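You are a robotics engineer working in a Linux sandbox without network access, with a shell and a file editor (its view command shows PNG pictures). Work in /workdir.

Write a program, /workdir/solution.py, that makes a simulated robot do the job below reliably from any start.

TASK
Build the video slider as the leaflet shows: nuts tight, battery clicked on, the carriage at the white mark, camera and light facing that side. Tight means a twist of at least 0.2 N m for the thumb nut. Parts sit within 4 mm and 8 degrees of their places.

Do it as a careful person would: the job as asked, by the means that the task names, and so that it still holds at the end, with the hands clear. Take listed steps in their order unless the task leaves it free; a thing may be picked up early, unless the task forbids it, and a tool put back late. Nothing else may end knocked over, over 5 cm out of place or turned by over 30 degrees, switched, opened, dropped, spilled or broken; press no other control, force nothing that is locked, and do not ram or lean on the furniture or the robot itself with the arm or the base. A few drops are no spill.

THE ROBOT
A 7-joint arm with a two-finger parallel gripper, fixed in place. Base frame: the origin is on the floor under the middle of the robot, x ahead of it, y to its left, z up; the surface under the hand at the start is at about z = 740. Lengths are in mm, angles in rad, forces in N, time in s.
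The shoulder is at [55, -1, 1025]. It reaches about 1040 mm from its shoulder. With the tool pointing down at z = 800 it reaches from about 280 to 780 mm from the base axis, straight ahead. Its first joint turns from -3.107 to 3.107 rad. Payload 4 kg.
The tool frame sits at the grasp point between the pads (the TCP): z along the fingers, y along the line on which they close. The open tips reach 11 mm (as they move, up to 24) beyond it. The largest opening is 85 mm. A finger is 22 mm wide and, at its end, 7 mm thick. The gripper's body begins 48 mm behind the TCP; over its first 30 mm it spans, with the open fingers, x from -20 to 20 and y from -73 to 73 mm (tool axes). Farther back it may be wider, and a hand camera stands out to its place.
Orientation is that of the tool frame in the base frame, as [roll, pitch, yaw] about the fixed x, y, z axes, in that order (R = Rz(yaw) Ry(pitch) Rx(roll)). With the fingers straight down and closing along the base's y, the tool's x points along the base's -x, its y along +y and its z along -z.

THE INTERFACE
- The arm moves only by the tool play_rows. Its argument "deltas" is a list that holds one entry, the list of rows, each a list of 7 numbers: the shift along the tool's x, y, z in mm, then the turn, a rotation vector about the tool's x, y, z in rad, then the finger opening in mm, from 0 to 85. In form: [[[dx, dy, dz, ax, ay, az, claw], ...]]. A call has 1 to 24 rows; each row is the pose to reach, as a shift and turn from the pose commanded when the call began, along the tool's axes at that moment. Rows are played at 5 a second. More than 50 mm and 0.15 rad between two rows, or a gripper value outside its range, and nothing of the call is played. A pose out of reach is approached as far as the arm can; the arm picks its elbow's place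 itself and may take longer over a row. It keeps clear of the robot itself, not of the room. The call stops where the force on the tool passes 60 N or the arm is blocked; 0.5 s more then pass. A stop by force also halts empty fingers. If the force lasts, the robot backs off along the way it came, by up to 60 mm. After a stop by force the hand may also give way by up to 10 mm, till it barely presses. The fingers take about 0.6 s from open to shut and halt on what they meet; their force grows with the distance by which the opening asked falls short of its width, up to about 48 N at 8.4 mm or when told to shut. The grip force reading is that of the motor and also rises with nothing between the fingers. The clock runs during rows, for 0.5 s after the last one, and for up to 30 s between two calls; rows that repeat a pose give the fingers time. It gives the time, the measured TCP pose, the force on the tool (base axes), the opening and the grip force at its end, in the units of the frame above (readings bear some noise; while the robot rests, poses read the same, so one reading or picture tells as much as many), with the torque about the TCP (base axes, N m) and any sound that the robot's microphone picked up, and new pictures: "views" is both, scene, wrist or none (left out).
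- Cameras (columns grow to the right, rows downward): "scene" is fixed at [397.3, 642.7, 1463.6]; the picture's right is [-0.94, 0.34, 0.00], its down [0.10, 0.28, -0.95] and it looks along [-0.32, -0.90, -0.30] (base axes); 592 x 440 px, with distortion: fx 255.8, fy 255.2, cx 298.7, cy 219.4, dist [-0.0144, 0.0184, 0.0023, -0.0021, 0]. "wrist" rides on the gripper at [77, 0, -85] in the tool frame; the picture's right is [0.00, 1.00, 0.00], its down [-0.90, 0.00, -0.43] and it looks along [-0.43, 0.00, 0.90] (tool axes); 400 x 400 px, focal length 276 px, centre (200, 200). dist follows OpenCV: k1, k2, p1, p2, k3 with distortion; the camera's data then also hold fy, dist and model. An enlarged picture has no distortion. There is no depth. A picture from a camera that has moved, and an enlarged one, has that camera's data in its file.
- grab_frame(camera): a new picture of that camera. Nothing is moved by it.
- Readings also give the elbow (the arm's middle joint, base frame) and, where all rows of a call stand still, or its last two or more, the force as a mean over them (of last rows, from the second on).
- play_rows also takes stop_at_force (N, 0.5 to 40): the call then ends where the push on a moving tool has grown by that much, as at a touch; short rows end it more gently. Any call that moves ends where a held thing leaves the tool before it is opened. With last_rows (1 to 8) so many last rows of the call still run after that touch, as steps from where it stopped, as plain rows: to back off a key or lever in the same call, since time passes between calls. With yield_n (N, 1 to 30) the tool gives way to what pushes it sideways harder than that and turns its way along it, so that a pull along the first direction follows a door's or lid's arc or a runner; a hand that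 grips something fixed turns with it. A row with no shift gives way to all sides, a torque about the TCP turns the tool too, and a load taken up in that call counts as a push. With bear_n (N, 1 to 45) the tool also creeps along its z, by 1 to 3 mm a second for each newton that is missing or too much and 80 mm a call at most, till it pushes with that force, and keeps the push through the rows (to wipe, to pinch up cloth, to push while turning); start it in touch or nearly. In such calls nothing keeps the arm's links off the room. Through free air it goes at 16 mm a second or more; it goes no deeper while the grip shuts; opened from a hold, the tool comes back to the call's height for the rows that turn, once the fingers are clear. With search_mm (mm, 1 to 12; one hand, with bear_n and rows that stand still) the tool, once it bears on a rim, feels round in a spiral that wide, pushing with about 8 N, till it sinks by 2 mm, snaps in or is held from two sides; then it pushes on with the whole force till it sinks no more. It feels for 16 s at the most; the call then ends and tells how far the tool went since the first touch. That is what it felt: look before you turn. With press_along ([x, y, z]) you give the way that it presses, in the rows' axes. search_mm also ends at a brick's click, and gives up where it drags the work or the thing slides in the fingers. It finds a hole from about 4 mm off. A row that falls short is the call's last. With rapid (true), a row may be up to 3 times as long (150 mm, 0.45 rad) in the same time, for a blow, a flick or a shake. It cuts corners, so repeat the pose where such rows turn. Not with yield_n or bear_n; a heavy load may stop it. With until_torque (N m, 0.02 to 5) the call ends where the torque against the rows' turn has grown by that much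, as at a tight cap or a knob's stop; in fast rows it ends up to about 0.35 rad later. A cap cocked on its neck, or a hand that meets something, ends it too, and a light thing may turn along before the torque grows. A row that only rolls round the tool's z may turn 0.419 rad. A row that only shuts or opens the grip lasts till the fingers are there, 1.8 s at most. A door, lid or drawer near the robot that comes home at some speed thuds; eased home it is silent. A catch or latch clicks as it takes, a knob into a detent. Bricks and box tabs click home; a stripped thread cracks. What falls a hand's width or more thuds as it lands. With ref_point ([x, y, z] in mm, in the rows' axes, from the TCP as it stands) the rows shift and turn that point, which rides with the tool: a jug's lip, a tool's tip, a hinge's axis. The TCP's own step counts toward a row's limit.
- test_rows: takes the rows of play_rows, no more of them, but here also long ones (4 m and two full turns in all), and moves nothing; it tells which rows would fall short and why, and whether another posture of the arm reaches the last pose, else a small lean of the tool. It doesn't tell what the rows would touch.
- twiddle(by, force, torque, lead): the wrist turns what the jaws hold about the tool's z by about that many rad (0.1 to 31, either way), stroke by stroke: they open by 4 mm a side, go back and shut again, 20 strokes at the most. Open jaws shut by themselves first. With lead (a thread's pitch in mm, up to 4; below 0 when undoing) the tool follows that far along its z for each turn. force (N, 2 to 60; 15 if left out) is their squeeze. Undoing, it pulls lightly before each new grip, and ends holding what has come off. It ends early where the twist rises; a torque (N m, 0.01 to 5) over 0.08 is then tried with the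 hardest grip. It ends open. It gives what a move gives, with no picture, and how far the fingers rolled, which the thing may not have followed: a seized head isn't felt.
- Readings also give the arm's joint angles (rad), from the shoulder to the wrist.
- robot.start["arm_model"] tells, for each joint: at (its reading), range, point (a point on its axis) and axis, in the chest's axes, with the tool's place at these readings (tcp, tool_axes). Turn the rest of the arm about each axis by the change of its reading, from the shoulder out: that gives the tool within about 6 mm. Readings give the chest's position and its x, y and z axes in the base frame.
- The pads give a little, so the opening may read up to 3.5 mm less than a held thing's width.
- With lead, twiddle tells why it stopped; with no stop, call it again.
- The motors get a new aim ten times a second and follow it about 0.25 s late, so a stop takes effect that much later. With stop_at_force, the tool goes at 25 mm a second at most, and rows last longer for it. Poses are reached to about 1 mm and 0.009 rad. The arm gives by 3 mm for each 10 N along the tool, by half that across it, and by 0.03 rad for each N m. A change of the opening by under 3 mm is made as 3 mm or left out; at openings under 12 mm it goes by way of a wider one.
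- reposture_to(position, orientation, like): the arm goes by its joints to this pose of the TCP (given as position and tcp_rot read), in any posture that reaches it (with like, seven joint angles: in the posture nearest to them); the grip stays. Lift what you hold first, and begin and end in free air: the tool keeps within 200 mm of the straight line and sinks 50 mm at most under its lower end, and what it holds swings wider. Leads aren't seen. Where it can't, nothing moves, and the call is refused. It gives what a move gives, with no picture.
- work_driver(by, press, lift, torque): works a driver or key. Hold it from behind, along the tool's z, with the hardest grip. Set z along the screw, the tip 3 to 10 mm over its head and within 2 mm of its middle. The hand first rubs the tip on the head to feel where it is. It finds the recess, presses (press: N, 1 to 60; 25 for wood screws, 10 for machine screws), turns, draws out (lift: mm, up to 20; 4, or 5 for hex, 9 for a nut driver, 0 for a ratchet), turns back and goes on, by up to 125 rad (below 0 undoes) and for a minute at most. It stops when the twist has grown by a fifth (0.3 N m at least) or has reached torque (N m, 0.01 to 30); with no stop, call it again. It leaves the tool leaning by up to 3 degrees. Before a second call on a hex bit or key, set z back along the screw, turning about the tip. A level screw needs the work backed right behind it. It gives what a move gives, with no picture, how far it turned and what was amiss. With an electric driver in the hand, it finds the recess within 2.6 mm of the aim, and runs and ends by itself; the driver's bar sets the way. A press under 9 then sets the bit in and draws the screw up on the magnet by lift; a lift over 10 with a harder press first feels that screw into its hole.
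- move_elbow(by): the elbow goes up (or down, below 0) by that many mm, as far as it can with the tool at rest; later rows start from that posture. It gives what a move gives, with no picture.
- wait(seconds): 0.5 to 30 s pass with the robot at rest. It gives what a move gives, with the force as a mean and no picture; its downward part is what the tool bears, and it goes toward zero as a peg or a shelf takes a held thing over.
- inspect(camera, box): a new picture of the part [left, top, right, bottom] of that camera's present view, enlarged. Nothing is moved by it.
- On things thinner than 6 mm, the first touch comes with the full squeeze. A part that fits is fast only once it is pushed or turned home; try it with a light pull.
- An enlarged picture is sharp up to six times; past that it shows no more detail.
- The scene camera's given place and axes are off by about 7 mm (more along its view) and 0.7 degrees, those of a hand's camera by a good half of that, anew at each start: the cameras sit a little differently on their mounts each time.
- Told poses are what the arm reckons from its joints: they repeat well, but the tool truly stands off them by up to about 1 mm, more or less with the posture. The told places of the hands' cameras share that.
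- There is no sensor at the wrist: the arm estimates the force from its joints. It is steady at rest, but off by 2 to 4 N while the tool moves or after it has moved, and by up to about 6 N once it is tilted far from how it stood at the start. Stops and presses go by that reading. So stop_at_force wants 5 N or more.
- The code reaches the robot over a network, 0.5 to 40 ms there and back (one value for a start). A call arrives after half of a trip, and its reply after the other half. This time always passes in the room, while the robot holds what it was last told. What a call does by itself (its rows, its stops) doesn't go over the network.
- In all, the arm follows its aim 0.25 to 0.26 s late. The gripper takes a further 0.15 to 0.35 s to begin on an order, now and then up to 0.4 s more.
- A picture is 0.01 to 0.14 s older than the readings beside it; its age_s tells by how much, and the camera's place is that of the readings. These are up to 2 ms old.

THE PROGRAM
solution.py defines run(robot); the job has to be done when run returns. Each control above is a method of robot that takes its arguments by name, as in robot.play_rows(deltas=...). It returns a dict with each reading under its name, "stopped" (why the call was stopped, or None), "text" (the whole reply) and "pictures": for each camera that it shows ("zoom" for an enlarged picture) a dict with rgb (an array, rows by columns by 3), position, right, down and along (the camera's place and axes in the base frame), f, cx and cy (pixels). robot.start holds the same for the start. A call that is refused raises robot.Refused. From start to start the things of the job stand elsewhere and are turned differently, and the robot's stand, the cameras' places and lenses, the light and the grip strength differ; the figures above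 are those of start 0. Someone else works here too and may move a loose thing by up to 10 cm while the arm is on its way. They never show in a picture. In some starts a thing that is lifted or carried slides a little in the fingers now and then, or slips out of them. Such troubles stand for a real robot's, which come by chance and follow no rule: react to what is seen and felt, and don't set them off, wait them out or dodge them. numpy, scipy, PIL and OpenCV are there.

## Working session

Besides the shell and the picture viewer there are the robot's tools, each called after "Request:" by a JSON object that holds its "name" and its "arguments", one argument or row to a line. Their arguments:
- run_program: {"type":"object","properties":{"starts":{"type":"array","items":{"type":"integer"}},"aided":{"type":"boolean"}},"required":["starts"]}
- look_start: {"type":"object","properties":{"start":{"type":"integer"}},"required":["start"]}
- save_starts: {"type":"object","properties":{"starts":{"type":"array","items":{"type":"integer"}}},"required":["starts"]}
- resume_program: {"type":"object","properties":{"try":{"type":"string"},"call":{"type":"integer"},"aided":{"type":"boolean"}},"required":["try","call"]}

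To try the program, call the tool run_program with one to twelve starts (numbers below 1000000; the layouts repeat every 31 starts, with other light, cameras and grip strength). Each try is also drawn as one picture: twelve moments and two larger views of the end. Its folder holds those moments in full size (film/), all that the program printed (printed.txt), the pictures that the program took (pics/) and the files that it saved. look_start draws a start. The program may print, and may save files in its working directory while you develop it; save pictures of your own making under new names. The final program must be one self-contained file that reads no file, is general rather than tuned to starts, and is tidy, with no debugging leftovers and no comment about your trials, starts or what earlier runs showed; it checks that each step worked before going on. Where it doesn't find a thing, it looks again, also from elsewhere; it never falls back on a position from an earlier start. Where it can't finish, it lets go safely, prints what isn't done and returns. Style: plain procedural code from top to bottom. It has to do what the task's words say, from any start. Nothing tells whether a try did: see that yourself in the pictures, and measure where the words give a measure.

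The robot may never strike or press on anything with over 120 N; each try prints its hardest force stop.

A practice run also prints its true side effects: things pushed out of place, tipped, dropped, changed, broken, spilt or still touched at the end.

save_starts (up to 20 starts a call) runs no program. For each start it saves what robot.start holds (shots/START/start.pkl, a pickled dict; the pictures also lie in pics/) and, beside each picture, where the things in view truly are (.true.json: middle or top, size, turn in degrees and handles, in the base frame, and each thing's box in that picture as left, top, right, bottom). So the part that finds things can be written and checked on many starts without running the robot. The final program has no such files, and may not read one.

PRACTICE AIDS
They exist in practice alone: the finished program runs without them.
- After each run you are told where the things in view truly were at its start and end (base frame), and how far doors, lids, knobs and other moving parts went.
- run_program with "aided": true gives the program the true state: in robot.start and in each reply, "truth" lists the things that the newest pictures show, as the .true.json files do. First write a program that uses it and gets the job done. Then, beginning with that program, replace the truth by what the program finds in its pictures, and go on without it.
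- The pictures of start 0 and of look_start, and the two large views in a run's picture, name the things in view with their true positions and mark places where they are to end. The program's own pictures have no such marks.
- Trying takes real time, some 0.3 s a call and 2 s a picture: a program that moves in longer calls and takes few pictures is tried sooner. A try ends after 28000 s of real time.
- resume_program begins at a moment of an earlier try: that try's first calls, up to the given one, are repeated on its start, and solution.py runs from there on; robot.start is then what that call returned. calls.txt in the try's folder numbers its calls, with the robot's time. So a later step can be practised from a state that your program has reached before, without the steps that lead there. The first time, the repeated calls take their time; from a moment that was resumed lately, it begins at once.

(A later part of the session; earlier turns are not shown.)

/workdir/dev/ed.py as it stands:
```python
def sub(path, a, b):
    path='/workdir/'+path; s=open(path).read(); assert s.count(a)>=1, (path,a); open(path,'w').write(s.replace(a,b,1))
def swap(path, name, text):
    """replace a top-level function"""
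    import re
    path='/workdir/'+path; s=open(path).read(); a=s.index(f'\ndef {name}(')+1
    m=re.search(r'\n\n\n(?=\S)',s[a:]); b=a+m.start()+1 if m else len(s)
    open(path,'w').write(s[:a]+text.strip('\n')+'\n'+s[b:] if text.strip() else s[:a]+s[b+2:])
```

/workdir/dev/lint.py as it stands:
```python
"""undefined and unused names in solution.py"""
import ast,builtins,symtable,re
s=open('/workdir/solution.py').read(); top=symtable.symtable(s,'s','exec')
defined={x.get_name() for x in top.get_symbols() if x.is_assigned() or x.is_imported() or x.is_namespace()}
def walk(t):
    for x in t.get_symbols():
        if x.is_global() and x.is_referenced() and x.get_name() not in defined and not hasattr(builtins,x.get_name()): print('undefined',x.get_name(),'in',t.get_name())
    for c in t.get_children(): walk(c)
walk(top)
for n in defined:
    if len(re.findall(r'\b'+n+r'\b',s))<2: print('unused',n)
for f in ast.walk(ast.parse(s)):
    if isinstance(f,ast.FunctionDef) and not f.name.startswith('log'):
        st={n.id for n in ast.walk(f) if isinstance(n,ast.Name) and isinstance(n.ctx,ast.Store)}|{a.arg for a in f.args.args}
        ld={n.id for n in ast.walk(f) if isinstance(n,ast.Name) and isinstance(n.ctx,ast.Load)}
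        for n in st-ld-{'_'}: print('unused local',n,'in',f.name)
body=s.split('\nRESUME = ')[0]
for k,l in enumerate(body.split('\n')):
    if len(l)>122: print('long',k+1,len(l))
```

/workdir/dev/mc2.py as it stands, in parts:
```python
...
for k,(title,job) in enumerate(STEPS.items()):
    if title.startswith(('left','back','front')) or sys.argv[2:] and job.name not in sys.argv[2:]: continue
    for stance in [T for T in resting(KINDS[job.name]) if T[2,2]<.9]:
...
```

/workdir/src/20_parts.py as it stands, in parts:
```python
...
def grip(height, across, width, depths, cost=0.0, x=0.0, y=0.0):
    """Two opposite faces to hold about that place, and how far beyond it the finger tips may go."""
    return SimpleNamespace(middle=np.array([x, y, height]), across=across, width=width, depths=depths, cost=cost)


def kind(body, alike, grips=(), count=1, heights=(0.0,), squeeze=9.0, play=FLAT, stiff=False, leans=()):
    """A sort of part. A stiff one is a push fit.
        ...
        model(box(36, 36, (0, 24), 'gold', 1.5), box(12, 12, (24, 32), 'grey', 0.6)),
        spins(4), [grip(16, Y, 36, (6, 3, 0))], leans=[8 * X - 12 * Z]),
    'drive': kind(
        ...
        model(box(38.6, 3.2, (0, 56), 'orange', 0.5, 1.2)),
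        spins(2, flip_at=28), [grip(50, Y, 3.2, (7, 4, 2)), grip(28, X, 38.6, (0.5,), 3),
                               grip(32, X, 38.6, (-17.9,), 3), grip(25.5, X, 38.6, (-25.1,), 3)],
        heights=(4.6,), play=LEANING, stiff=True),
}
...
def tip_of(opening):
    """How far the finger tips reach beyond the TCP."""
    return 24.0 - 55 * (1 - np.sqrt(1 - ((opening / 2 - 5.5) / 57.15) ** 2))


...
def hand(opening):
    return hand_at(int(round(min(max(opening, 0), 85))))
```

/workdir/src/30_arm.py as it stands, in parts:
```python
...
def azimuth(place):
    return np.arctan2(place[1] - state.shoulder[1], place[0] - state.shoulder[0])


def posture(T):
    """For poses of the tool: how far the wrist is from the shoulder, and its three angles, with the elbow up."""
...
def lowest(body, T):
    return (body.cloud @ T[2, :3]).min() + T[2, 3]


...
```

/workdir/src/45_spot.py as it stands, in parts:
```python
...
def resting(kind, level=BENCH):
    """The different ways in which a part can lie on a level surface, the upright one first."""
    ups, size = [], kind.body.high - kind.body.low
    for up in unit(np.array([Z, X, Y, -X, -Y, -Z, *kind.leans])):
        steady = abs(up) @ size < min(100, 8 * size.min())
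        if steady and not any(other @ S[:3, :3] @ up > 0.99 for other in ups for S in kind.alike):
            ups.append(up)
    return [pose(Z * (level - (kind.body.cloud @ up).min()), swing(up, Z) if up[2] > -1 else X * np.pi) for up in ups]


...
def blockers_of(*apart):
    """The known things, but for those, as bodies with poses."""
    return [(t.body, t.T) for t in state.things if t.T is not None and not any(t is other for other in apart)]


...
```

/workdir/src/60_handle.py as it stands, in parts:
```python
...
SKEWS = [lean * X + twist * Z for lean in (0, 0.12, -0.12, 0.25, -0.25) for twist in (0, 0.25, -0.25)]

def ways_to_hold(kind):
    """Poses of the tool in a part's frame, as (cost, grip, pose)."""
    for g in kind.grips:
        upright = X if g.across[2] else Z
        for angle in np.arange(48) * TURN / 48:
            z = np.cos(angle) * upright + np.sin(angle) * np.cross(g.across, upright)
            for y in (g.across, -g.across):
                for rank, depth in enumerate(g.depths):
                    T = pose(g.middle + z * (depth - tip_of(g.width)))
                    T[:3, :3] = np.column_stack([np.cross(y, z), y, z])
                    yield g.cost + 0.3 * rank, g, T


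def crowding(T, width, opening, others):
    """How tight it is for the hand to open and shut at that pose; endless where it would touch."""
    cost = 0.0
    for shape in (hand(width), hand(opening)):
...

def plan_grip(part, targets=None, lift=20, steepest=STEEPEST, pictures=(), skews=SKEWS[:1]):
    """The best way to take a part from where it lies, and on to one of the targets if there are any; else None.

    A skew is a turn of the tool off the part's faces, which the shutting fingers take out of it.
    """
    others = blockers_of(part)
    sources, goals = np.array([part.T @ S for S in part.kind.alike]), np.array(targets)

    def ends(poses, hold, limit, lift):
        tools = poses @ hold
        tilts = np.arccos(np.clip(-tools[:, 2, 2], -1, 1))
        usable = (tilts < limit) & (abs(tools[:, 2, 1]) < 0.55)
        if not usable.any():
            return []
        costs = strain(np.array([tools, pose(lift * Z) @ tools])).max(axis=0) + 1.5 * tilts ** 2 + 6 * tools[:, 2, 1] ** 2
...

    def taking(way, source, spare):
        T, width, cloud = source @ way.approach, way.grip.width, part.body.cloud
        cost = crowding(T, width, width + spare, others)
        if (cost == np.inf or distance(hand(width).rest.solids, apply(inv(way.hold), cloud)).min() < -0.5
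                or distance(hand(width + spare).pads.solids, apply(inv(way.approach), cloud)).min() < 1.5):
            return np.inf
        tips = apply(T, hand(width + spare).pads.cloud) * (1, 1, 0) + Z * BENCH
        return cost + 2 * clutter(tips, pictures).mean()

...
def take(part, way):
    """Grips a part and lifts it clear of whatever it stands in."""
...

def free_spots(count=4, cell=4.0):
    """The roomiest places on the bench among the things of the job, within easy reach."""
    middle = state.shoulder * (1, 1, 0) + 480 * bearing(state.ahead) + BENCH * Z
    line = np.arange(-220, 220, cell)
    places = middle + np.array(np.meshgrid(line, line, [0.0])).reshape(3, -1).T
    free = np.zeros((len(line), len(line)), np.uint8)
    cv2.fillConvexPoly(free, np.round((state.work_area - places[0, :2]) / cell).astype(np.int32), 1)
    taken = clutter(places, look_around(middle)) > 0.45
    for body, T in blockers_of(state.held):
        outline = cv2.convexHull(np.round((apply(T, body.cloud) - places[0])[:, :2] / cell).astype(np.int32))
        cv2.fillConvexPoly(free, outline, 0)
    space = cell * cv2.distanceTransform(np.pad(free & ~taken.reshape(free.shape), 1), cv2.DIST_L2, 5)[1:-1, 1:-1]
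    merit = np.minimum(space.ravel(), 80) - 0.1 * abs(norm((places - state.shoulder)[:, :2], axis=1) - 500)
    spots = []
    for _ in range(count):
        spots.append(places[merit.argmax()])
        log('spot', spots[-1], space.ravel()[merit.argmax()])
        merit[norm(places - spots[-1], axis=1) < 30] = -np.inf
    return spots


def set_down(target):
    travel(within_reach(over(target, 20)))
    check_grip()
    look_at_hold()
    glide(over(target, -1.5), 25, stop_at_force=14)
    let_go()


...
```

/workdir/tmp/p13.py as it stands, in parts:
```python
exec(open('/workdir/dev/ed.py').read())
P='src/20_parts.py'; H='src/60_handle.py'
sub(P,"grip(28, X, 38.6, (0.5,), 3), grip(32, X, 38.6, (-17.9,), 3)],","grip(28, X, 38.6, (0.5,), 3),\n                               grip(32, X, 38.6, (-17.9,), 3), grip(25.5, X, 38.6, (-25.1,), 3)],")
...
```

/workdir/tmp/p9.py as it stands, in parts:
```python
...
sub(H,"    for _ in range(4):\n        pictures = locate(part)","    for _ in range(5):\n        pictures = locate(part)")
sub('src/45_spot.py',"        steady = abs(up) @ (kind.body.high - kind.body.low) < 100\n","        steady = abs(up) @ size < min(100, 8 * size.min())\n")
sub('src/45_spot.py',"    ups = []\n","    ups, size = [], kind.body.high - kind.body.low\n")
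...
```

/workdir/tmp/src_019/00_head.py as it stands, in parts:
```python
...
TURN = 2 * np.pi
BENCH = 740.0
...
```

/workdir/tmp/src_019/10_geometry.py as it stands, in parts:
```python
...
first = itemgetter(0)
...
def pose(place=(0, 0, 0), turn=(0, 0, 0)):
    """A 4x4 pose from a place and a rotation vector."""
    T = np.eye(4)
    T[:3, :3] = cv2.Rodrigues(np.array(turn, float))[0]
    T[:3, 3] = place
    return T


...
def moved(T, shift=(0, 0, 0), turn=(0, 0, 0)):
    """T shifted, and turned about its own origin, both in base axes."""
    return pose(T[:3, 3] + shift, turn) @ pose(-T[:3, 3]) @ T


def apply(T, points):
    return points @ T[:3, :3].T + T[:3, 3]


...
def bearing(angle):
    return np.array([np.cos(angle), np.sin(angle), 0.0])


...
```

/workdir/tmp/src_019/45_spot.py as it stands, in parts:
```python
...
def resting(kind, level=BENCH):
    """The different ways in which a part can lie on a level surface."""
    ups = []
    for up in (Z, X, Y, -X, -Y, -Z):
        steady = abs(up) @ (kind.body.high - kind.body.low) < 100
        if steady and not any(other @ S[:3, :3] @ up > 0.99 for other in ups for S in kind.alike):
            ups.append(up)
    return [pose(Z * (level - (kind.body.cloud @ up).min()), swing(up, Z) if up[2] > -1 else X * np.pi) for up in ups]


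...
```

```bash
cd /workdir && cat > tmp/t12.py <<'E'
import sys; sys.argv=['x','4','filter']
exec(open('/workdir/dev/mc2.py').read())
print(run, part.T[:3,3], host.T[:3,3])
for cost,g,hold in ways_to_hold(part.kind):
    if g.depths[0]>-10: continue
    for S in part.kind.alike:
        B=host.T@job.seat@S@hold; tb=np.arccos(-B[2,2])
        if not .3<tb<.6: continue
        for S2 in part.kind.alike:
            A=part.T@S2@hold; ta=np.arccos(-A[2,2])
            if ta<1.2 and S is part.kind.alike[0]:
                pa,pb=posture(A),posture(moved(B,50*Z))
                print(g.depths,f'take {ta:.2f} sw {pa.swivel:.2f} b {pa.bend:.2f} r {pa.roll:.2f} st {pa.stretch:.0f} cr {crowding(A,38.6,46.6,blockers_of(part)):.1f} low {lowest(hand(38.6).pads,A)-BENCH:.1f} | put {tb:.2f} sw {pb.swivel:.2f} b {pb.bend:.2f} r {pb.roll:.2f} st {pb.stretch:.0f} cr {crowding(B,38.6,45.6,blockers_of(part)):.1f}')
E
OMP_NUM_THREADS=1 python3 tmp/t12.py
```

```text
FAIL filter [0. 1. 0.] gap 28 r 524 ['fil w39 0.00>0.00', 'fil w39 0.00>0.00', 'fil w39 0.00>0.00', 'fil w39 0.00>0.00', 'fil w39 0.00>0.00'] 6s
/workdir/runs/019_start19 [ 537.03 -185.38  741.6 ] [ 441.31 -459.32  837.65]
(-17.9,) take 1.05 sw 0.84 b 1.47 r 2.56 st 608 cr inf low 1.0 | put 0.52 sw -0.01 b 2.38 r 0.03 st 806 cr 0.0
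(-17.9,) take 1.05 sw -0.84 b 1.47 r -2.56 st 608 cr 1.1 low 1.0 | put 0.52 sw -0.01 b 2.38 r 0.03 st 806 cr 0.0
(-17.9,) take 1.05 sw 0.84 b 1.47 r -0.58 st 608 cr inf low 1.0 | put 0.52 sw -0.01 b 2.38 r -3.11 st 806 cr 0.0
(-17.9,) take 1.05 sw -0.84 b 1.47 r 0.58 st 608 cr inf low 1.0 | put 0.52 sw -0.01 b 2.38 r -3.11 st 806 cr 0.0
(-17.9,) take 1.18 sw 0.89 b 1.59 r 2.58 st 627 cr inf low -1.7 | put 0.39 sw -0.01 b 2.29 r 0.03 st 773 cr 0.0
(-17.9,) take 1.18 sw -0.89 b 1.59 r -2.58 st 627 cr inf low -1.7 | put 0.39 sw -0.01 b 2.29 r 0.03 st 773 cr 0.0
(-17.9,) take 1.18 sw 0.89 b 1.59 r -0.56 st 627 cr inf low -1.7 | put 0.39 sw -0.01 b 2.29 r -3.11 st 773 cr 0.0
(-17.9,) take 1.18 sw -0.89 b 1.59 r 0.56 st 627 cr inf low -1.7 | put 0.39 sw -0.01 b 2.29 r -3.11 st 773 cr 0.0
(-17.9,) take 1.18 sw 0.89 b 1.59 r -0.56 st 627 cr inf low -1.7 | put 0.39 sw 0.02 b 0.74 r 0.05 st 526 cr 0.0
(-17.9,) take 1.18 sw -0.89 b 1.59 r 0.56 st 627 cr inf low -1.7 | put 0.39 sw 0.02 b 0.74 r 0.05 st 526 cr 0.0
(-17.9,) take 1.18 sw 0.89 b 1.59 r 2.58 st 627 cr inf low -1.7 | put 0.39 sw 0.02 b 0.74 r -3.09 st 526 cr 0.0
(-17.9,) take 1.18 sw -0.89 b 1.59 r -2.58 st 627 cr inf low -1.7 | put 0.39 sw 0.02 b 0.74 r -3.09 st 526 cr 0.0
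(-17.9,) take 1.05 sw 0.84 b 1.47 r -0.58 st 608 cr inf low 1.0 | put 0.52 sw 0.04 b 0.50 r 0.07 st 480 cr 0.0
(-17.9,) take 1.05 sw -0.84 b 1.47 r 0.58 st 608 cr inf low 1.0 | put 0.52 sw 0.04 b 0.50 r 0.07 st 480 cr 0.0
(-17.9,) take 1.05 sw 0.84 b 1.47 r 2.56 st 608 cr inf low 1.0 | put 0.52 sw 0.04 b 0.50 r -3.07 st 480 cr 0.0
(-17.9,) take 1.05 sw -0.84 b 1.47 r -2.56 st 608 cr 1.1 low 1.0 | put 0.52 sw 0.04 b 0.50 r -3.07 st 480 cr 0.0
(-25.1,) take 1.05 sw 0.84 b 1.47 r 2.56 st 607 cr inf low 4.6 | put 0.52 sw -0.01 b 2.38 r 0.03 st 809 cr 0.0
(-25.1,) take 1.05 sw -0.84 b 1.47 r -2.56 st 607 cr 0.0 low 4.6 | put 0.52 sw -0.01 b 2.38 r 0.03 st 809 cr 0.0
(-25.1,) take 1.05 sw 0.84 b 1.47 r -0.58 st 607 cr inf low 4.6 | put 0.52 sw -0.01 b 2.38 r -3.11 st 809 cr 0.0
(-25.1,) take 1.05 sw -0.84 b 1.47 r 0.58 st 607 cr inf low 4.6 | put 0.52 sw -0.01 b 2.38 r -3.11 st 809 cr 0.0
(-25.1,) take 1.18 sw 0.89 b 1.59 r 2.58 st 626 cr inf low 1.1 | put 0.39 sw -0.01 b 2.29 r 0.03 st 775 cr 0.0
(-25.1,) take 1.18 sw -0.89 b 1.59 r -2.58 st 626 cr 1.3 low 1.1 | put 0.39 sw -0.01 b 2.29 r 0.03 st 775 cr 0.0
(-25.1,) take 1.18 sw 0.89 b 1.59 r -0.56 st 626 cr inf low 1.1 | put 0.39 sw -0.01 b 2.29 r -3.11 st 775 cr 0.0
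(-25.1,) take 1.18 sw -0.89 b 1.59 r 0.56 st 626 cr inf low 1.1 | put 0.39 sw -0.01 b 2.29 r -3.11 st 775 cr 0.0
(-25.1,) take 1.18 sw 0.89 b 1.59 r -0.56 st 626 cr inf low 1.1 | put 0.39 sw 0.02 b 0.74 r 0.05 st 524 cr 0.0
(-25.1,) take 1.18 sw -0.89 b 1.59 r 0.56 st 626 cr inf low 1.1 | put 0.39 sw 0.02 b 0.74 r 0.05 st 524 cr 0.0
(-25.1,) take 1.18 sw 0.89 b 1.59 r 2.58 st 626 cr inf low 1.1 | put 0.39 sw 0.02 b 0.74 r -3.09 st 524 cr 0.0
(-25.1,) take 1.18 sw -0.89 b 1.59 r -2.58 st 626 cr 1.3 low 1.1 | put 0.39 sw 0.02 b 0.74 r -3.09 st 524 cr 0.0
(-25.1,) take 1.05 sw 0.84 b 1.47 r -0.58 st 607 cr inf low 4.6 | put 0.52 sw 0.05 b 0.49 r 0.08 st 477 cr 0.0
(-25.1,) take 1.05 sw -0.84 b 1.47 r 0.58 st 607 cr inf low 4.6 | put 0.52 sw 0.05 b 0.49 r 0.08 st 477 cr 0.0
(-25.1,) take 1.05 sw 0.84 b 1.47 r 2.56 st 607 cr inf low 4.6 | put 0.52 sw 0.05 b 0.49 r -3.07 st 477 cr 0.0
(-25.1,) take 1.05 sw -0.84 b 1.47 r -2.56 st 607 cr 0.0 low 4.6 | put 0.52 sw 0.05 b 0.49 r -3.07 st 477 cr 0.0
```

```bash
cd /workdir && cat > tmp/p14.py <<'E'
exec(open('/workdir/dev/ed.py').read())
P='src/20_parts.py'; H='src/60_handle.py'
sub(P,"grip(28, X, 38.6, (0.5,), 3),\n                               grip(32, X, 38.6, (-17.9,), 3), grip(25.5, X, 38.6, (-25.1,), 3)],","grip(28, X, 38.6, (0.5, -7.7, -13.4), 3)],")
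sub(P,"heights=(4.6,), play","heights=(4.6, 0.0), play")
sub('src/45_spot.py',"        steady = abs(up) @ size < min(100, 8 * size.min())\n","        steady = abs(up) @ (kind.body.high - kind.body.low) < 100\n")
sub('src/45_spot.py',"    ups, size = [], kind.body.high - kind.body.low\n","    ups = []\n")
swap(H,'ways_to_hold','''
def ways_to_hold(kind):
    """Poses of the tool in a part's frame in which the pads meet two of its faces, as (cost, grip, pose)."""
    for g in kind.grips:
        upright = X if g.across[2] else Z
        faces = kind.body.cloud - g.middle
        faces = faces[abs(abs(faces @ g.across) - g.width / 2) < 0.8]
        for angle in np.arange(48) * TURN / 48:
            z = np.cos(angle) * upright + np.sin(angle) * np.cross(g.across, upright)
            for rank, depth in enumerate(g.depths):
                touching = ((faces @ z < depth - 0.7) & (abs(faces @ np.cross(g.across, z)) < 10.3)).any()
                for y in (g.across, -g.across) if touching else ():
                    T = pose(g.middle + z * (depth - tip_of(g.width)))
                    T[:3, :3] = np.column_stack([np.cross(y, z), y, z])
                    yield g.cost + 0.3 * rank, g, T
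''')
E
python3 tmp/p14.py
(for s in 4 5 7 8 9; do OMP_NUM_THREADS=1 timeout 100 python3 dev/mc2.py $s filter; done; OMP_NUM_THREADS=1 timeout 400 python3 dev/mc.py 1 | tail -12) > tmp/o1.txt &
OMP_NUM_THREADS=1 timeout 560 python3 dev/mc2.py 2 > tmp/o2.txt 2>&1; wait; cat tmp/o1.txt; grep -c ^ok tmp/o2.txt; grep -v ^ok tmp/o2.txt
```

```text
ok filter [1. 0. 0.] gap 40 r 507 ['fil w3 0.39>1.18', 'fil w3 0.00>0.00'] 1s
ok filter [0. 1. 0.] gap 16 r 466 ['fil w39 0.00>0.00', 'fil w39 0.65>0.92', 'fil w3 0.00>0.00'] 3s
ok filter [1. 0. 0.] gap 27 r 486 ['fil w3 0.65>0.92', 'fil w3 0.00>0.00'] 1s
ok filter [0. 1. 0.] gap 40 r 445 ['fil w39 0.65>0.92', 'fil w3 0.00>0.00'] 1s
ok filter [1. 0. 0.] gap 40 r 457 ['fil w3 0.52>1.05', 'fil w3 0.00>0.00'] 1s
ok filter [0. 1. 0.] gap 18 r 487 ['fil w39 0.65>0.92', 'fil w3 0.00>0.00'] 1s
ok filter [1. 0. 0.] gap 40 r 499 ['fil w3 0.52>1.05', 'fil w3 0.00>0.00'] 1s
ok filter [0. 1. 0.] gap 18 r 536 ['fil w39 0.65>0.92', 'fil w3 0.00>0.00'] 1s
ok filter [1. 0. 0.] gap 32 r 599 ['fil w3 0.39>1.18', 'fil w3 0.00>0.03'] 1s
ok filter [0. 1. 0.] gap 40 r 439 ['fil w39 0.65>0.92', 'fil w3 0.00>0.00'] 1s
/017_start7 camera skew r 873 base [-208.  197.] leaflet [-264.  124.]
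018_start10 camera skew r 836 base [-299.  202.] leaflet [-266.   63.]
Counter({'ok': 119, 'skew': 2}) 18.083945751190186
36
FAIL clamp [1. 0. 0.] gap 9 r 656 ['cla w59 0.13>0.13', 'cla w59 0.00>0.00', 'cla w59 0.00>0.00', 'cla w59 0.00>0.00', 'cla w59 0.00>0.00'] 12s
FAIL carriage [0. 1. 0.] gap 22 r 411 [] 0s
FAIL carriage [ 0. -1.  0.] gap 25 r 503 ['dri w30 0.00>0.00', 'dri w30 0.00>0.00', 'dri w30 0.00>0.00', 'dri w30 0.00>0.00', 'dri w30 0.00>0.00'] 7s
FAIL carriage [ 0.  0. -1.] gap 10 r 513 ['car w59 0.00>0.00', 'car w59 0.00>0.00', 'car w59 0.00>0.00', 'car w59 0.00>0.00', 'car w59 0.00>0.00'] 3s
```

```bash
cd /workdir && cat > tmp/p15.py <<'E'
exec(open('/workdir/dev/ed.py').read())
H='src/60_handle.py'
swap(H,'stage','''
def berths(part):
    """Sets of poses for a part on free spots of the bench, the most useful set first.

    Best is upright. Next is on its side across the arm's bearing, where the hand can lean farthest to stand it up.
    """
    def placed(stances, count):
        return [pose(spot * (1, 1, 0), (azimuth(spot) + a) * Z) @ pose(-apply(T, part.body.middle) * (1, 1, 0)) @ T
                for spot in spots for T in stances for a in np.arange(count) * TURN / count]

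    spots, stances = free_spots(), [T for T in resting(part.kind) if abs(T[2, :3]).max() > 0.99]
    upright, square = placed(stances[:1], 12), placed(stances, 4)
    lying = [T for T in square if abs(T[:3, 2] @ bearing(azimuth(T[:3, 3]) + TURN / 4)) > 0.9]
    yield upright
    yield from ([T] for T in lying if plan_grip(part, upright, source=T))
    yield lying
    yield square


def stage(part, pictures):
    """Moves a part to a free spot of the bench, and tells whether that was possible."""
    for skews in (SKEWS[:1], SKEWS):
        for wanted in berths(part) if plan_grip(part, skews=skews) else ():
            way = plan_grip(part, wanted, pictures=pictures, skews=skews) if wanted else None
            if way:
                take(part, way)
                set_down(way.target)
                return True
    return False
''')
sub(H,"pictures=(), skews=SKEWS[:1]):","pictures=(), skews=SKEWS[:1], source=None):")
sub(H,"sources, goals = np.array([part.T @ S for S in part.kind.alike]), np.array(targets)","sources, goals = (part.T if source is None else source) @ np.array(part.kind.alike), np.array(targets)")
sub(H,"def taking(way, source, spare):\n        T, width, cloud = source @ way.approach","def taking(way, U, spare):\n        T, width, cloud = U @ way.approach")
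sub(H,"def free_spots(count=4,","def free_spots(count=6,")
E
python3 tmp/p15.py; sed -i "s/if title.startswith(('left','back','front'))/if title.startswith(('left','back','front','carr'))/" dev/mc2.py
OMP_NUM_THREADS=1 timeout 560 python3 dev/mc2.py 3 > tmp/o1.txt 2>&1 &
OMP_NUM_THREADS=1 timeout 560 python3 dev/mc2.py 2 > tmp/o2.txt 2>&1; wait; for f in tmp/o1.txt tmp/o2.txt; do grep -c ^ok $f; grep -v ^ok $f; awk '$NF+0>25' $f; done
```

```text
36
FAIL microphone [ 0.  0. -1.] gap 15 r 682 [] 210s
FAIL microphone [ 0.  0. -1.] gap 15 r 682 [] 210s
36
FAIL riser [1. 0. 0.] gap 10 r 690 [] 20s
```

```bash
cd /workdir && python3 - <<'E'
exec(open('/workdir/dev/ed.py').read())
sub('src/20_parts.py',"[grip(16, Y, 36, (6, 3, 0))], leans","[grip(16, Y, 36, (6, 3, 0)), grip(16, Z, 32, (6, 2), 3)], leans")
E
python3 dev/build.py exp=dev/e4.py && python3 dev/lint.py
```

```text
2125 lines
long 882 123
```

Request:
{"name": "run_program", "arguments": {
  "starts": [33,34,37,38,40,41,44,48],
  "aided": true
}}

```text
start 33: the program ran to its end; ended at 1200 s after 668 calls; force stops 0; side effects: none; picture: runs/020_start33/film.png
truly, at the start (base frame, mm): slider base middle [468.0, -450.0, 770.0], turned -133.0 degrees; rod saddle middle [490.0, -251.0, 750.0], turned 172.0 degrees; slider rod middle [269.0, -264.0, 747.0], turned -135.0 degrees; rod clamp middle [628.0, -145.0, 748.0], turned 39.0 degrees; rod saddle middle [524.0, -109.0, 750.0], turned -40.0 degrees; slider rod middle [344.0, -309.0, 759.0], turned -135.0 degrees; rod clamp middle [719.0, -319.0, 748.0], turned 99.0 degrees; carriage middle [385.0, -379.0, 753.0], turned -127.0 degrees; bubble level middle [437.0, -120.0, 748.0], turned 61.0 degrees; camera riser middle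 [569.0, -189.0, 756.0], turned 113.0 degrees; mini camera middle [326.0, -654.0, 764.0], turned -114.0 degrees; accessory post middle [185.0, -502.0, 780.0], turned -134.0 degrees; accessory post middle [140.0, -549.0, 780.0], turned -134.0 degrees; memory drive middle [171.0, -646.0, 766.0], turned 160.0 degrees; microphone middle [415.0, -642.0, 770.0], turned 31.0 degrees; windscreen middle [265.0, -712.0, 761.0], turned 44.0 degrees
truly, at the end (base frame, mm): slider base middle [468.0, -450.0, 770.0], turned -133.0 degrees; rod saddle middle [576.0, -333.0, 762.0], turned 47.0 degrees; slider rod middle [360.0, -353.0, 748.0], turned -126.0 degrees; rod clamp middle [628.0, -145.0, 748.0], turned 39.0 degrees; rod saddle middle [360.0, -568.0, 762.0], turned 47.0 degrees; slider rod middle [482.0, -463.0, 772.0], turned -133.0 degrees; rod clamp middle [719.0, -319.0, 748.0], turned 99.0 degrees; carriage middle [387.0, -381.0, 753.0], turned -126.0 degrees; bubble level middle [437.0, -120.0, 748.0], turned 61.0 degrees; camera riser middle [569.0, -189.0, 756.0], turned 113.0 degrees; mini camera middle [326.0, -654.0, 764.0], turned -114.0 degrees; accessory post middle [185.0, -502.0, 780.0], turned -134.0 degrees; accessory post middle [140.0, -549.0, 780.0], turned -134.0 degrees; memory drive middle [171.0, -646.0, 766.0], turned 160.0 degrees; microphone middle [415.0, -642.0, 770.0], turned 31.0 degrees; windscreen middle [265.0, -712.0, 761.0], turned 44.0 degrees
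Trouble: the saddle is no longer where it was.
Trouble: dropped rod.
Trouble: the rod cannot be found.
Trouble: the rod cannot be found.
failed ['front rod']

start 34: the program ran to its end; ended at 2748 s after 1293 calls; force stops 0; side effects: slider filter on the floor; picture: runs/020_start34/film.png
truly, at the start (base frame, mm): slider base middle [450.0, -388.0, 770.0], turned -136.0 degrees; rod saddle middle [485.0, -75.0, 750.0], turned -159.0 degrees; slider rod middle [297.0, -160.0, 747.0], turned -133.0 degrees; rod clamp middle [747.0, -147.0, 748.0], turned 41.0 degrees; rod saddle middle [595.0, -192.0, 750.0], turned 67.0 degrees; slider rod middle [347.0, -244.0, 759.0], turned -132.0 degrees; rod clamp middle [621.0, -109.0, 748.0], turned -133.0 degrees; carriage middle [402.0, -296.0, 753.0], turned -135.0 degrees; bubble level middle [516.0, -152.0, 748.0], turned -52.0 degrees; camera riser middle [550.0, 32.0, 756.0], turned 143.0 degrees; mini camera middle [252.0, -571.0, 764.0], turned -149.0 degrees; accessory post middle [144.0, -459.0, 780.0], turned -146.0 degrees; accessory post middle [90.0, -495.0, 780.0], turned -146.0 degrees; memory drive middle [410.0, -563.0, 766.0], turned -162.0 degrees; microphone middle [205.0, -628.0, 770.0], turned -114.0 degrees; windscreen middle [392.0, -634.0, 761.0], turned -174.0 degrees
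truly, at the end (base frame, mm): slider base middle [450.0, -388.0, 770.0], turned -136.0 degrees; rod saddle middle [335.0, -499.0, 762.0], turned -136.0 degrees; slider rod middle [463.0, -401.0, 772.0], turned -136.0 degrees; rod clamp middle [336.0, -499.0, 780.0], turned -137.0 degrees; rod saddle middle [565.0, -278.0, 762.0], turned 44.0 degrees; slider rod middle [438.0, -375.0, 772.0], turned -136.0 degrees; rod clamp middle [565.0, -278.0, 780.0], turned 43.0 degrees; carriage middle [451.0, -388.0, 787.0], turned -136.0 degrees; bubble level middle [486.0, -355.0, 803.0], turned 168.0 degrees; camera riser middle [451.0, -388.0, 808.0], turned 44.0 degrees; mini camera middle [447.0, -384.0, 840.0], turned -136.0 degrees; accessory post middle [509.0, -333.0, 819.0], turned 134.0 degrees; accessory post middle [394.0, -444.0, 819.0], turned 134.0 degrees; memory drive middle [494.0, -644.0, 745.0], turned 61.0 degrees; microphone middle [509.0, -333.0, 868.0], turned -46.0 degrees; windscreen middle [509.0, -333.0, 889.0], turned 69.0 degrees
Trouble: dropped saddle.
Trouble: dropped nut.
Trouble: dropped drive.
Trouble: the fingers missed the drive.
Trouble: the fingers missed the drive.
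Trouble: dropped light.
Trouble: dropped battery.
Trouble: dropped filter.
Trouble: the arm fell short of its aim.
Trouble: the arm fell short of its aim.
Trouble: dropped windscreen.
failed ['drive', 'filter']

start 37: the program ran to its end; ended at 2661 s after 1428 calls; force stops 0; side effects: none; picture: runs/020_start37/film.png
truly, at the start (base frame, mm): slider base middle [378.0, -488.0, 770.0], turned -134.0 degrees; rod saddle middle [488.0, -220.0, 750.0], turned -89.0 degrees; slider rod middle [270.0, -249.0, 759.0], turned -134.0 degrees; rod clamp middle [431.0, -285.0, 748.0], turned 93.0 degrees; rod saddle middle [465.0, -88.0, 750.0], turned -66.0 degrees; slider rod middle [297.0, -330.0, 747.0], turned -135.0 degrees; rod clamp middle [586.0, -308.0, 748.0], turned 150.0 degrees; carriage middle [306.0, -411.0, 753.0], turned -131.0 degrees; bubble level middle [675.0, -497.0, 748.0], turned 61.0 degrees; camera riser middle [414.0, -48.0, 756.0], turned 131.0 degrees; mini camera middle [167.0, -655.0, 764.0], turned -160.0 degrees; accessory post middle [107.0, -473.0, 780.0], turned -137.0 degrees; accessory post middle [59.0, -517.0, 780.0], turned -137.0 degrees; memory drive middle [11.0, -620.0, 766.0], turned -119.0 degrees; microphone middle [309.0, -716.0, 770.0], turned 0.0 degrees; windscreen middle [-5.0, -734.0, 761.0], turned 62.0 degrees
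truly, at the end (base frame, mm): 
Trouble: dropped clamp.
Trouble: the fingers missed the clamp.
Trouble: the fingers missed the clamp.
Trouble: the fingers missed the clamp.
Trouble: the fingers missed the clamp.
Trouble: the fingers missed the clamp.
Trouble: dropped nut.
Trouble: the nut cannot be found.
Trouble: the nut cannot be found.
Trouble: a move was stopped (stopped in row 4: the held thing left the tool; the commanded pose is now the measured one).
Trouble: the nut cannot be found.
Trouble: the nut cannot be found.
Trouble: the nut cannot be found.
failed ['right clamp', 'left clamp', 'right nut', 'carriage']

start 38: the program ran to its end; ended at 2621 s after 1067 calls; force stops 0; side effects: none; picture: runs/020_start38/film.png
truly, at the start (base frame, mm): slider base middle [509.0, -474.0, 770.0], turned -135.0 degrees; rod saddle middle [525.0, -131.0, 750.0], turned -150.0 degrees; slider rod middle [338.0, -299.0, 759.0], turned -133.0 degrees; rod clamp middle [608.0, -186.0, 748.0], turned -144.0 degrees; rod saddle middle [618.0, -115.0, 750.0], turned -155.0 degrees; slider rod middle [373.0, -332.0, 759.0], turned -133.0 degrees; rod clamp middle [583.0, -238.0, 748.0], turned 51.0 degrees; carriage middle [490.0, -338.0, 753.0], turned -129.0 degrees; bubble level middle [709.0, -213.0, 748.0], turned -70.0 degrees; camera riser middle [768.0, -423.0, 756.0], turned -149.0 degrees; mini camera middle [323.0, -643.0, 764.0], turned -116.0 degrees; accessory post middle [206.0, -546.0, 780.0], turned -135.0 degrees; accessory post middle [160.0, -592.0, 780.0], turned -135.0 degrees; memory drive middle [216.0, -747.0, 766.0], turned 155.0 degrees; microphone middle [369.0, -838.0, 770.0], turned -1.0 degrees; windscreen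 middle [312.0, -508.0, 761.0], turned 174.0 degrees
truly, at the end (base frame, mm): slider base middle [509.0, -474.0, 770.0], turned -135.0 degrees; slider rod middle [522.0, -488.0, 772.0], turned -135.0 degrees; rod clamp middle [397.0, -587.0, 780.0], turned 43.0 degrees; rod saddle middle [622.0, -361.0, 762.0], turned 45.0 degrees; slider rod middle [497.0, -461.0, 772.0], turned -135.0 degrees; rod clamp middle [622.0, -363.0, 780.0], turned -137.0 degrees; carriage middle [491.0, -418.0, 769.0], turned -135.0 degrees; bubble level middle [709.0, -213.0, 748.0], turned -70.0 degrees; camera riser middle [768.0, -423.0, 756.0], turned -149.0 degrees; mini camera middle [323.0, -643.0, 764.0], turned -116.0 degrees; accessory post middle [206.0, -546.0, 780.0], turned -135.0 degrees; accessory post middle [160.0, -592.0, 780.0], turned -135.0 degrees; memory drive middle [216.0, -747.0, 766.0], turned 155.0 degrees; microphone middle [369.0, -838.0, 770.0], turned -1.0 degrees; windscreen middle [312.0, -508.0, 761.0], turned 174.0 degrees; cube light middle [228.0, -666.0, 762.0], turned 72.0 degrees
Trouble: dropped clamp.
Trouble: dropped nut.
Trouble: dropped carriage.
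Trouble: the carriage cannot be found.
Trouble: the carriage cannot be found.
failed ['carriage']

start 40: the program ran to its end; ended at 1364 s after 512 calls; force stops 0; side effects: none; picture: runs/020_start40/film.png
truly, at the start (base frame, mm): slider base middle [519.0, -416.0, 770.0], turned -137.0 degrees; rod saddle middle [515.0, -223.0, 750.0], turned 161.0 degrees; slider rod middle [346.0, -240.0, 759.0], turned -135.0 degrees; rod clamp middle [578.0, -175.0, 748.0], turned -4.0 degrees; rod saddle middle [624.0, -102.0, 750.0], turned 49.0 degrees; slider rod middle [380.0, -274.0, 759.0], turned -135.0 degrees; rod clamp middle [541.0, -63.0, 748.0], turned -42.0 degrees; carriage middle [392.0, -380.0, 753.0], turned -138.0 degrees; bubble level middle [606.0, -455.0, 748.0], turned 130.0 degrees; camera riser middle [866.0, -352.0, 756.0], turned 91.0 degrees; mini camera middle [344.0, -603.0, 764.0], turned -125.0 degrees; accessory post middle [241.0, -442.0, 780.0], turned -121.0 degrees; accessory post middle [207.0, -498.0, 780.0], turned -121.0 degrees; memory drive middle [226.0, -305.0, 766.0], turned -115.0 degrees; microphone middle [306.0, -690.0, 770.0], turned -151.0 degrees; windscreen middle [209.0, -730.0, 761.0], turned 162.0 degrees
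truly, at the end (base frame, mm): slider base middle [519.0, -416.0, 770.0], turned -137.0 degrees; rod saddle middle [404.0, -525.0, 762.0], turned 43.0 degrees; slider rod middle [508.0, -403.0, 772.0], turned 43.0 degrees; rod clamp middle [404.0, -526.0, 780.0], turned 41.0 degrees; rod saddle middle [635.0, -307.0, 762.0], turned 43.0 degrees; slider rod middle [532.0, -430.0, 772.0], turned -137.0 degrees; rod clamp middle [635.0, -307.0, 780.0], turned 41.0 degrees; carriage middle [520.0, -417.0, 787.0], turned -136.0 degrees; bubble level middle [555.0, -383.0, 803.0], turned 121.0 degrees; camera riser middle [866.0, -352.0, 756.0], turned 91.0 degrees; mini camera middle [344.0, -603.0, 764.0], turned -125.0 degrees; accessory post middle [241.0, -442.0, 780.0], turned -121.0 degrees; accessory post middle [207.0, -498.0, 780.0], turned -121.0 degrees; memory drive middle [226.0, -305.0, 766.0], turned -115.0 degrees; microphone middle [306.0, -690.0, 770.0], turned -151.0 degrees; windscreen middle [209.0, -730.0, 761.0], turned 162.0 degrees
Trouble: dropped clamp.
CRASH ^^^^^^^^^^^^^
  File "solution.py", line 532, in travel
    play(best + [goal])
    ~~~~^^^^^^^^^^^^^^^
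  File "solution.py", line 2098, in play
    state.claw = min(85.0, state.held.width + 14.0)
                           ^^^^^^^^^^^^^^^^
AttributeError: 'NoneType' object has no attribute 'width'

start 41: the program ran to its end; ended at 2568 s after 1344 calls; force stops 0; side effects: none; picture: runs/020_start41/film.png
truly, at the start (base frame, mm): slider base middle [452.0, -449.0, 770.0], turned -134.0 degrees; rod saddle middle [595.0, -217.0, 750.0], turned 9.0 degrees; slider rod middle [316.0, -269.0, 759.0], turned -137.0 degrees; rod clamp middle [660.0, -173.0, 748.0], turned -177.0 degrees; rod saddle middle [544.0, -41.0, 750.0], turned 173.0 degrees; slider rod middle [349.0, -305.0, 759.0], turned -137.0 degrees; rod clamp middle [510.0, -259.0, 748.0], turned 4.0 degrees; carriage middle [402.0, -366.0, 753.0], turned -135.0 degrees; bubble level middle [710.0, -341.0, 748.0], turned -10.0 degrees; camera riser middle [486.0, -89.0, 756.0], turned 58.0 degrees; mini camera middle [319.0, -635.0, 764.0], turned -57.0 degrees; accessory post middle [191.0, -516.0, 780.0], turned -132.0 degrees; accessory post middle [147.0, -564.0, 780.0], turned -132.0 degrees; memory drive middle [404.0, -707.0, 766.0], turned 1.0 degrees; microphone middle [324.0, -468.0, 770.0], turned -141.0 degrees; windscreen middle [264.0, -696.0, 761.0], turned 39.0 degrees
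truly, at the end (base frame, mm): slider base middle [452.0, -449.0, 770.0], turned -134.0 degrees; rod saddle middle [562.0, -335.0, 762.0], turned 46.0 degrees; slider rod middle [439.0, -437.0, 772.0], turned -134.0 degrees; rod clamp middle [562.0, -335.0, 781.0], turned -134.0 degrees; rod saddle middle [341.0, -564.0, 762.0], turned -134.0 degrees; slider rod middle [466.0, -461.0, 772.0], turned 46.0 degrees; rod clamp middle [419.0, -402.0, 752.0], turned 136.0 degrees; carriage middle [401.0, -366.0, 753.0], turned -135.0 degrees; bubble level middle [710.0, -341.0, 748.0], turned -10.0 degrees; camera riser middle [486.0, -89.0, 756.0], turned 58.0 degrees; mini camera middle [319.0, -635.0, 764.0], turned -57.0 degrees; accessory post middle [191.0, -516.0, 780.0], turned -132.0 degrees; accessory post middle [147.0, -564.0, 780.0], turned -132.0 degrees; memory drive middle [404.0, -707.0, 766.0], turned 1.0 degrees; microphone middle [543.0, -191.0, 770.0], turned -22.0 degrees; windscreen middle [264.0, -696.0, 761.0], turned 39.0 degrees
Trouble: dropped clamp.
Trouble: the clamp cannot be gripped.
Trouble: the clamp cannot be gripped.
Trouble: dropped nut.
Trouble: the nut cannot be found.
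Trouble: the nut cannot be found.
Trouble: the carriage cannot be gripped.
Trouble: the carriage cannot be gripped.
Trouble: the carriage cannot be gripped.
failed ['right clamp', 'left nut', 'carriage']

start 44: the program ran to its end; ended at 2771 s after 1224 calls; force stops 0; side effects: none; picture: runs/020_start44/film.png
truly, at the start (base frame, mm): slider base middle [466.0, -432.0, 770.0], turned 49.0 degrees; rod saddle middle [503.0, -174.0, 750.0], turned 81.0 degrees; slider rod middle [270.0, -223.0, 759.0], turned -138.0 degrees; rod clamp middle [586.0, -216.0, 748.0], turned -58.0 degrees; rod saddle middle [494.0, -53.0, 750.0], turned 126.0 degrees; slider rod middle [302.0, -259.0, 759.0], turned -138.0 degrees; rod clamp middle [580.0, -148.0, 748.0], turned -33.0 degrees; carriage middle [334.0, -368.0, 753.0], turned -148.0 degrees; bubble level middle [721.0, -354.0, 748.0], turned 129.0 degrees; camera riser middle [847.0, -328.0, 756.0], turned 142.0 degrees; mini camera middle [242.0, -647.0, 764.0], turned 45.0 degrees; accessory post middle [152.0, -463.0, 780.0], turned -135.0 degrees; accessory post middle [106.0, -509.0, 780.0], turned -135.0 degrees; memory drive middle [102.0, -350.0, 766.0], turned 14.0 degrees; microphone middle [276.0, -590.0, 770.0], turned -76.0 degrees; windscreen middle [54.0, -570.0, 761.0], turned 122.0 degrees
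truly, at the end (base frame, mm): slider base middle [466.0, -432.0, 770.0], turned 49.0 degrees; slider rod middle [452.0, -420.0, 772.0], turned -131.0 degrees; rod clamp middle [570.0, -311.0, 780.0], turned 48.0 degrees; rod saddle middle [570.0, -311.0, 762.0], turned -131.0 degrees; slider rod middle [479.0, -444.0, 772.0], turned -131.0 degrees; rod clamp middle [362.0, -552.0, 780.0], turned -132.0 degrees; carriage middle [466.0, -433.0, 787.0], turned 49.0 degrees; bubble level middle [435.0, -469.0, 803.0], turned -106.0 degrees; mini camera middle [471.0, -437.0, 840.0], turned 50.0 degrees; accessory post middle [518.0, -372.0, 819.0], turned 139.0 degrees; memory drive middle [496.0, -398.0, 810.0], turned 49.0 degrees; windscreen middle [413.0, -494.0, 889.0], turned -137.0 degrees; cube light middle [520.0, -375.0, 860.0], turned 49.0 degrees; colour filter middle [529.0, -382.0, 870.0], turned -131.0 degrees; thumb nut middle [570.0, -311.0, 796.0], turned 1.0 degrees; thumb nut middle [362.0, -552.0, 796.0], turned 95.0 degrees
Trouble: dropped saddle.
Trouble: a move was stopped (stopped in row 7: the held thing left the tool; the commanded pose is now the measured one).
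Trouble: dropped riser.
Trouble: dropped post.
Trouble: dropped light.
Trouble: dropped microphone.
Trouble: dropped battery.
Trouble: the battery does not click.
Trouble: the battery does not click.
failed ['battery']

start 48: the program ran to its end; ended at 2013 s after 800 calls; force stops 0; side effects: none; picture: runs/020_start48/film.png
truly, at the start (base frame, mm): slider base middle [509.0, -403.0, 770.0], turned -135.0 degrees; rod saddle middle [622.0, -186.0, 750.0], turned 165.0 degrees; slider rod middle [358.0, -166.0, 747.0], turned 47.0 degrees; rod clamp middle [661.0, -394.0, 748.0], turned -139.0 degrees; rod saddle middle [531.0, -74.0, 750.0], turned 109.0 degrees; slider rod middle [380.0, -274.0, 759.0], turned -135.0 degrees; rod clamp middle [589.0, -128.0, 748.0], turned -58.0 degrees; carriage middle [419.0, -330.0, 753.0], turned -133.0 degrees; bubble level middle [571.0, -239.0, 748.0], turned 163.0 degrees; camera riser middle [746.0, -177.0, 756.0], turned 54.0 degrees; mini camera middle [333.0, -453.0, 764.0], turned 63.0 degrees; accessory post middle [203.0, -453.0, 780.0], turned -131.0 degrees; accessory post middle [160.0, -502.0, 780.0], turned -131.0 degrees; memory drive middle [213.0, -588.0, 766.0], turned -76.0 degrees; microphone middle [558.0, -510.0, 770.0], turned -5.0 degrees; windscreen middle [387.0, -734.0, 761.0], turned -76.0 degrees
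truly, at the end (base frame, mm): slider base middle [509.0, -403.0, 770.0], turned -135.0 degrees; rod saddle middle [621.0, -291.0, 762.0], turned 45.0 degrees; slider rod middle [497.0, -390.0, 772.0], turned 45.0 degrees; rod clamp middle [622.0, -291.0, 780.0], turned -137.0 degrees; rod saddle middle [396.0, -516.0, 762.0], turned -135.0 degrees; slider rod middle [522.0, -416.0, 772.0], turned -135.0 degrees; rod clamp middle [397.0, -516.0, 780.0], turned 44.0 degrees; carriage middle [476.0, -378.0, 770.0], turned -135.0 degrees; bubble level middle [571.0, -239.0, 748.0], turned 163.0 degrees; camera riser middle [746.0, -177.0, 756.0], turned 54.0 degrees; mini camera middle [333.0, -453.0, 764.0], turned 63.0 degrees; accessory post middle [203.0, -453.0, 780.0], turned -131.0 degrees; accessory post middle [160.0, -502.0, 780.0], turned -131.0 degrees; memory drive middle [213.0, -588.0, 766.0], turned -76.0 degrees; microphone middle [558.0, -510.0, 770.0], turned -5.0 degrees; windscreen middle [387.0, -734.0, 761.0], turned -76.0 degrees
Trouble: the saddle is no longer where it was.
Trouble: dropped carriage.
Trouble: the carriage cannot be found.
Trouble: the carriage cannot be found.
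failed ['carriage']
```

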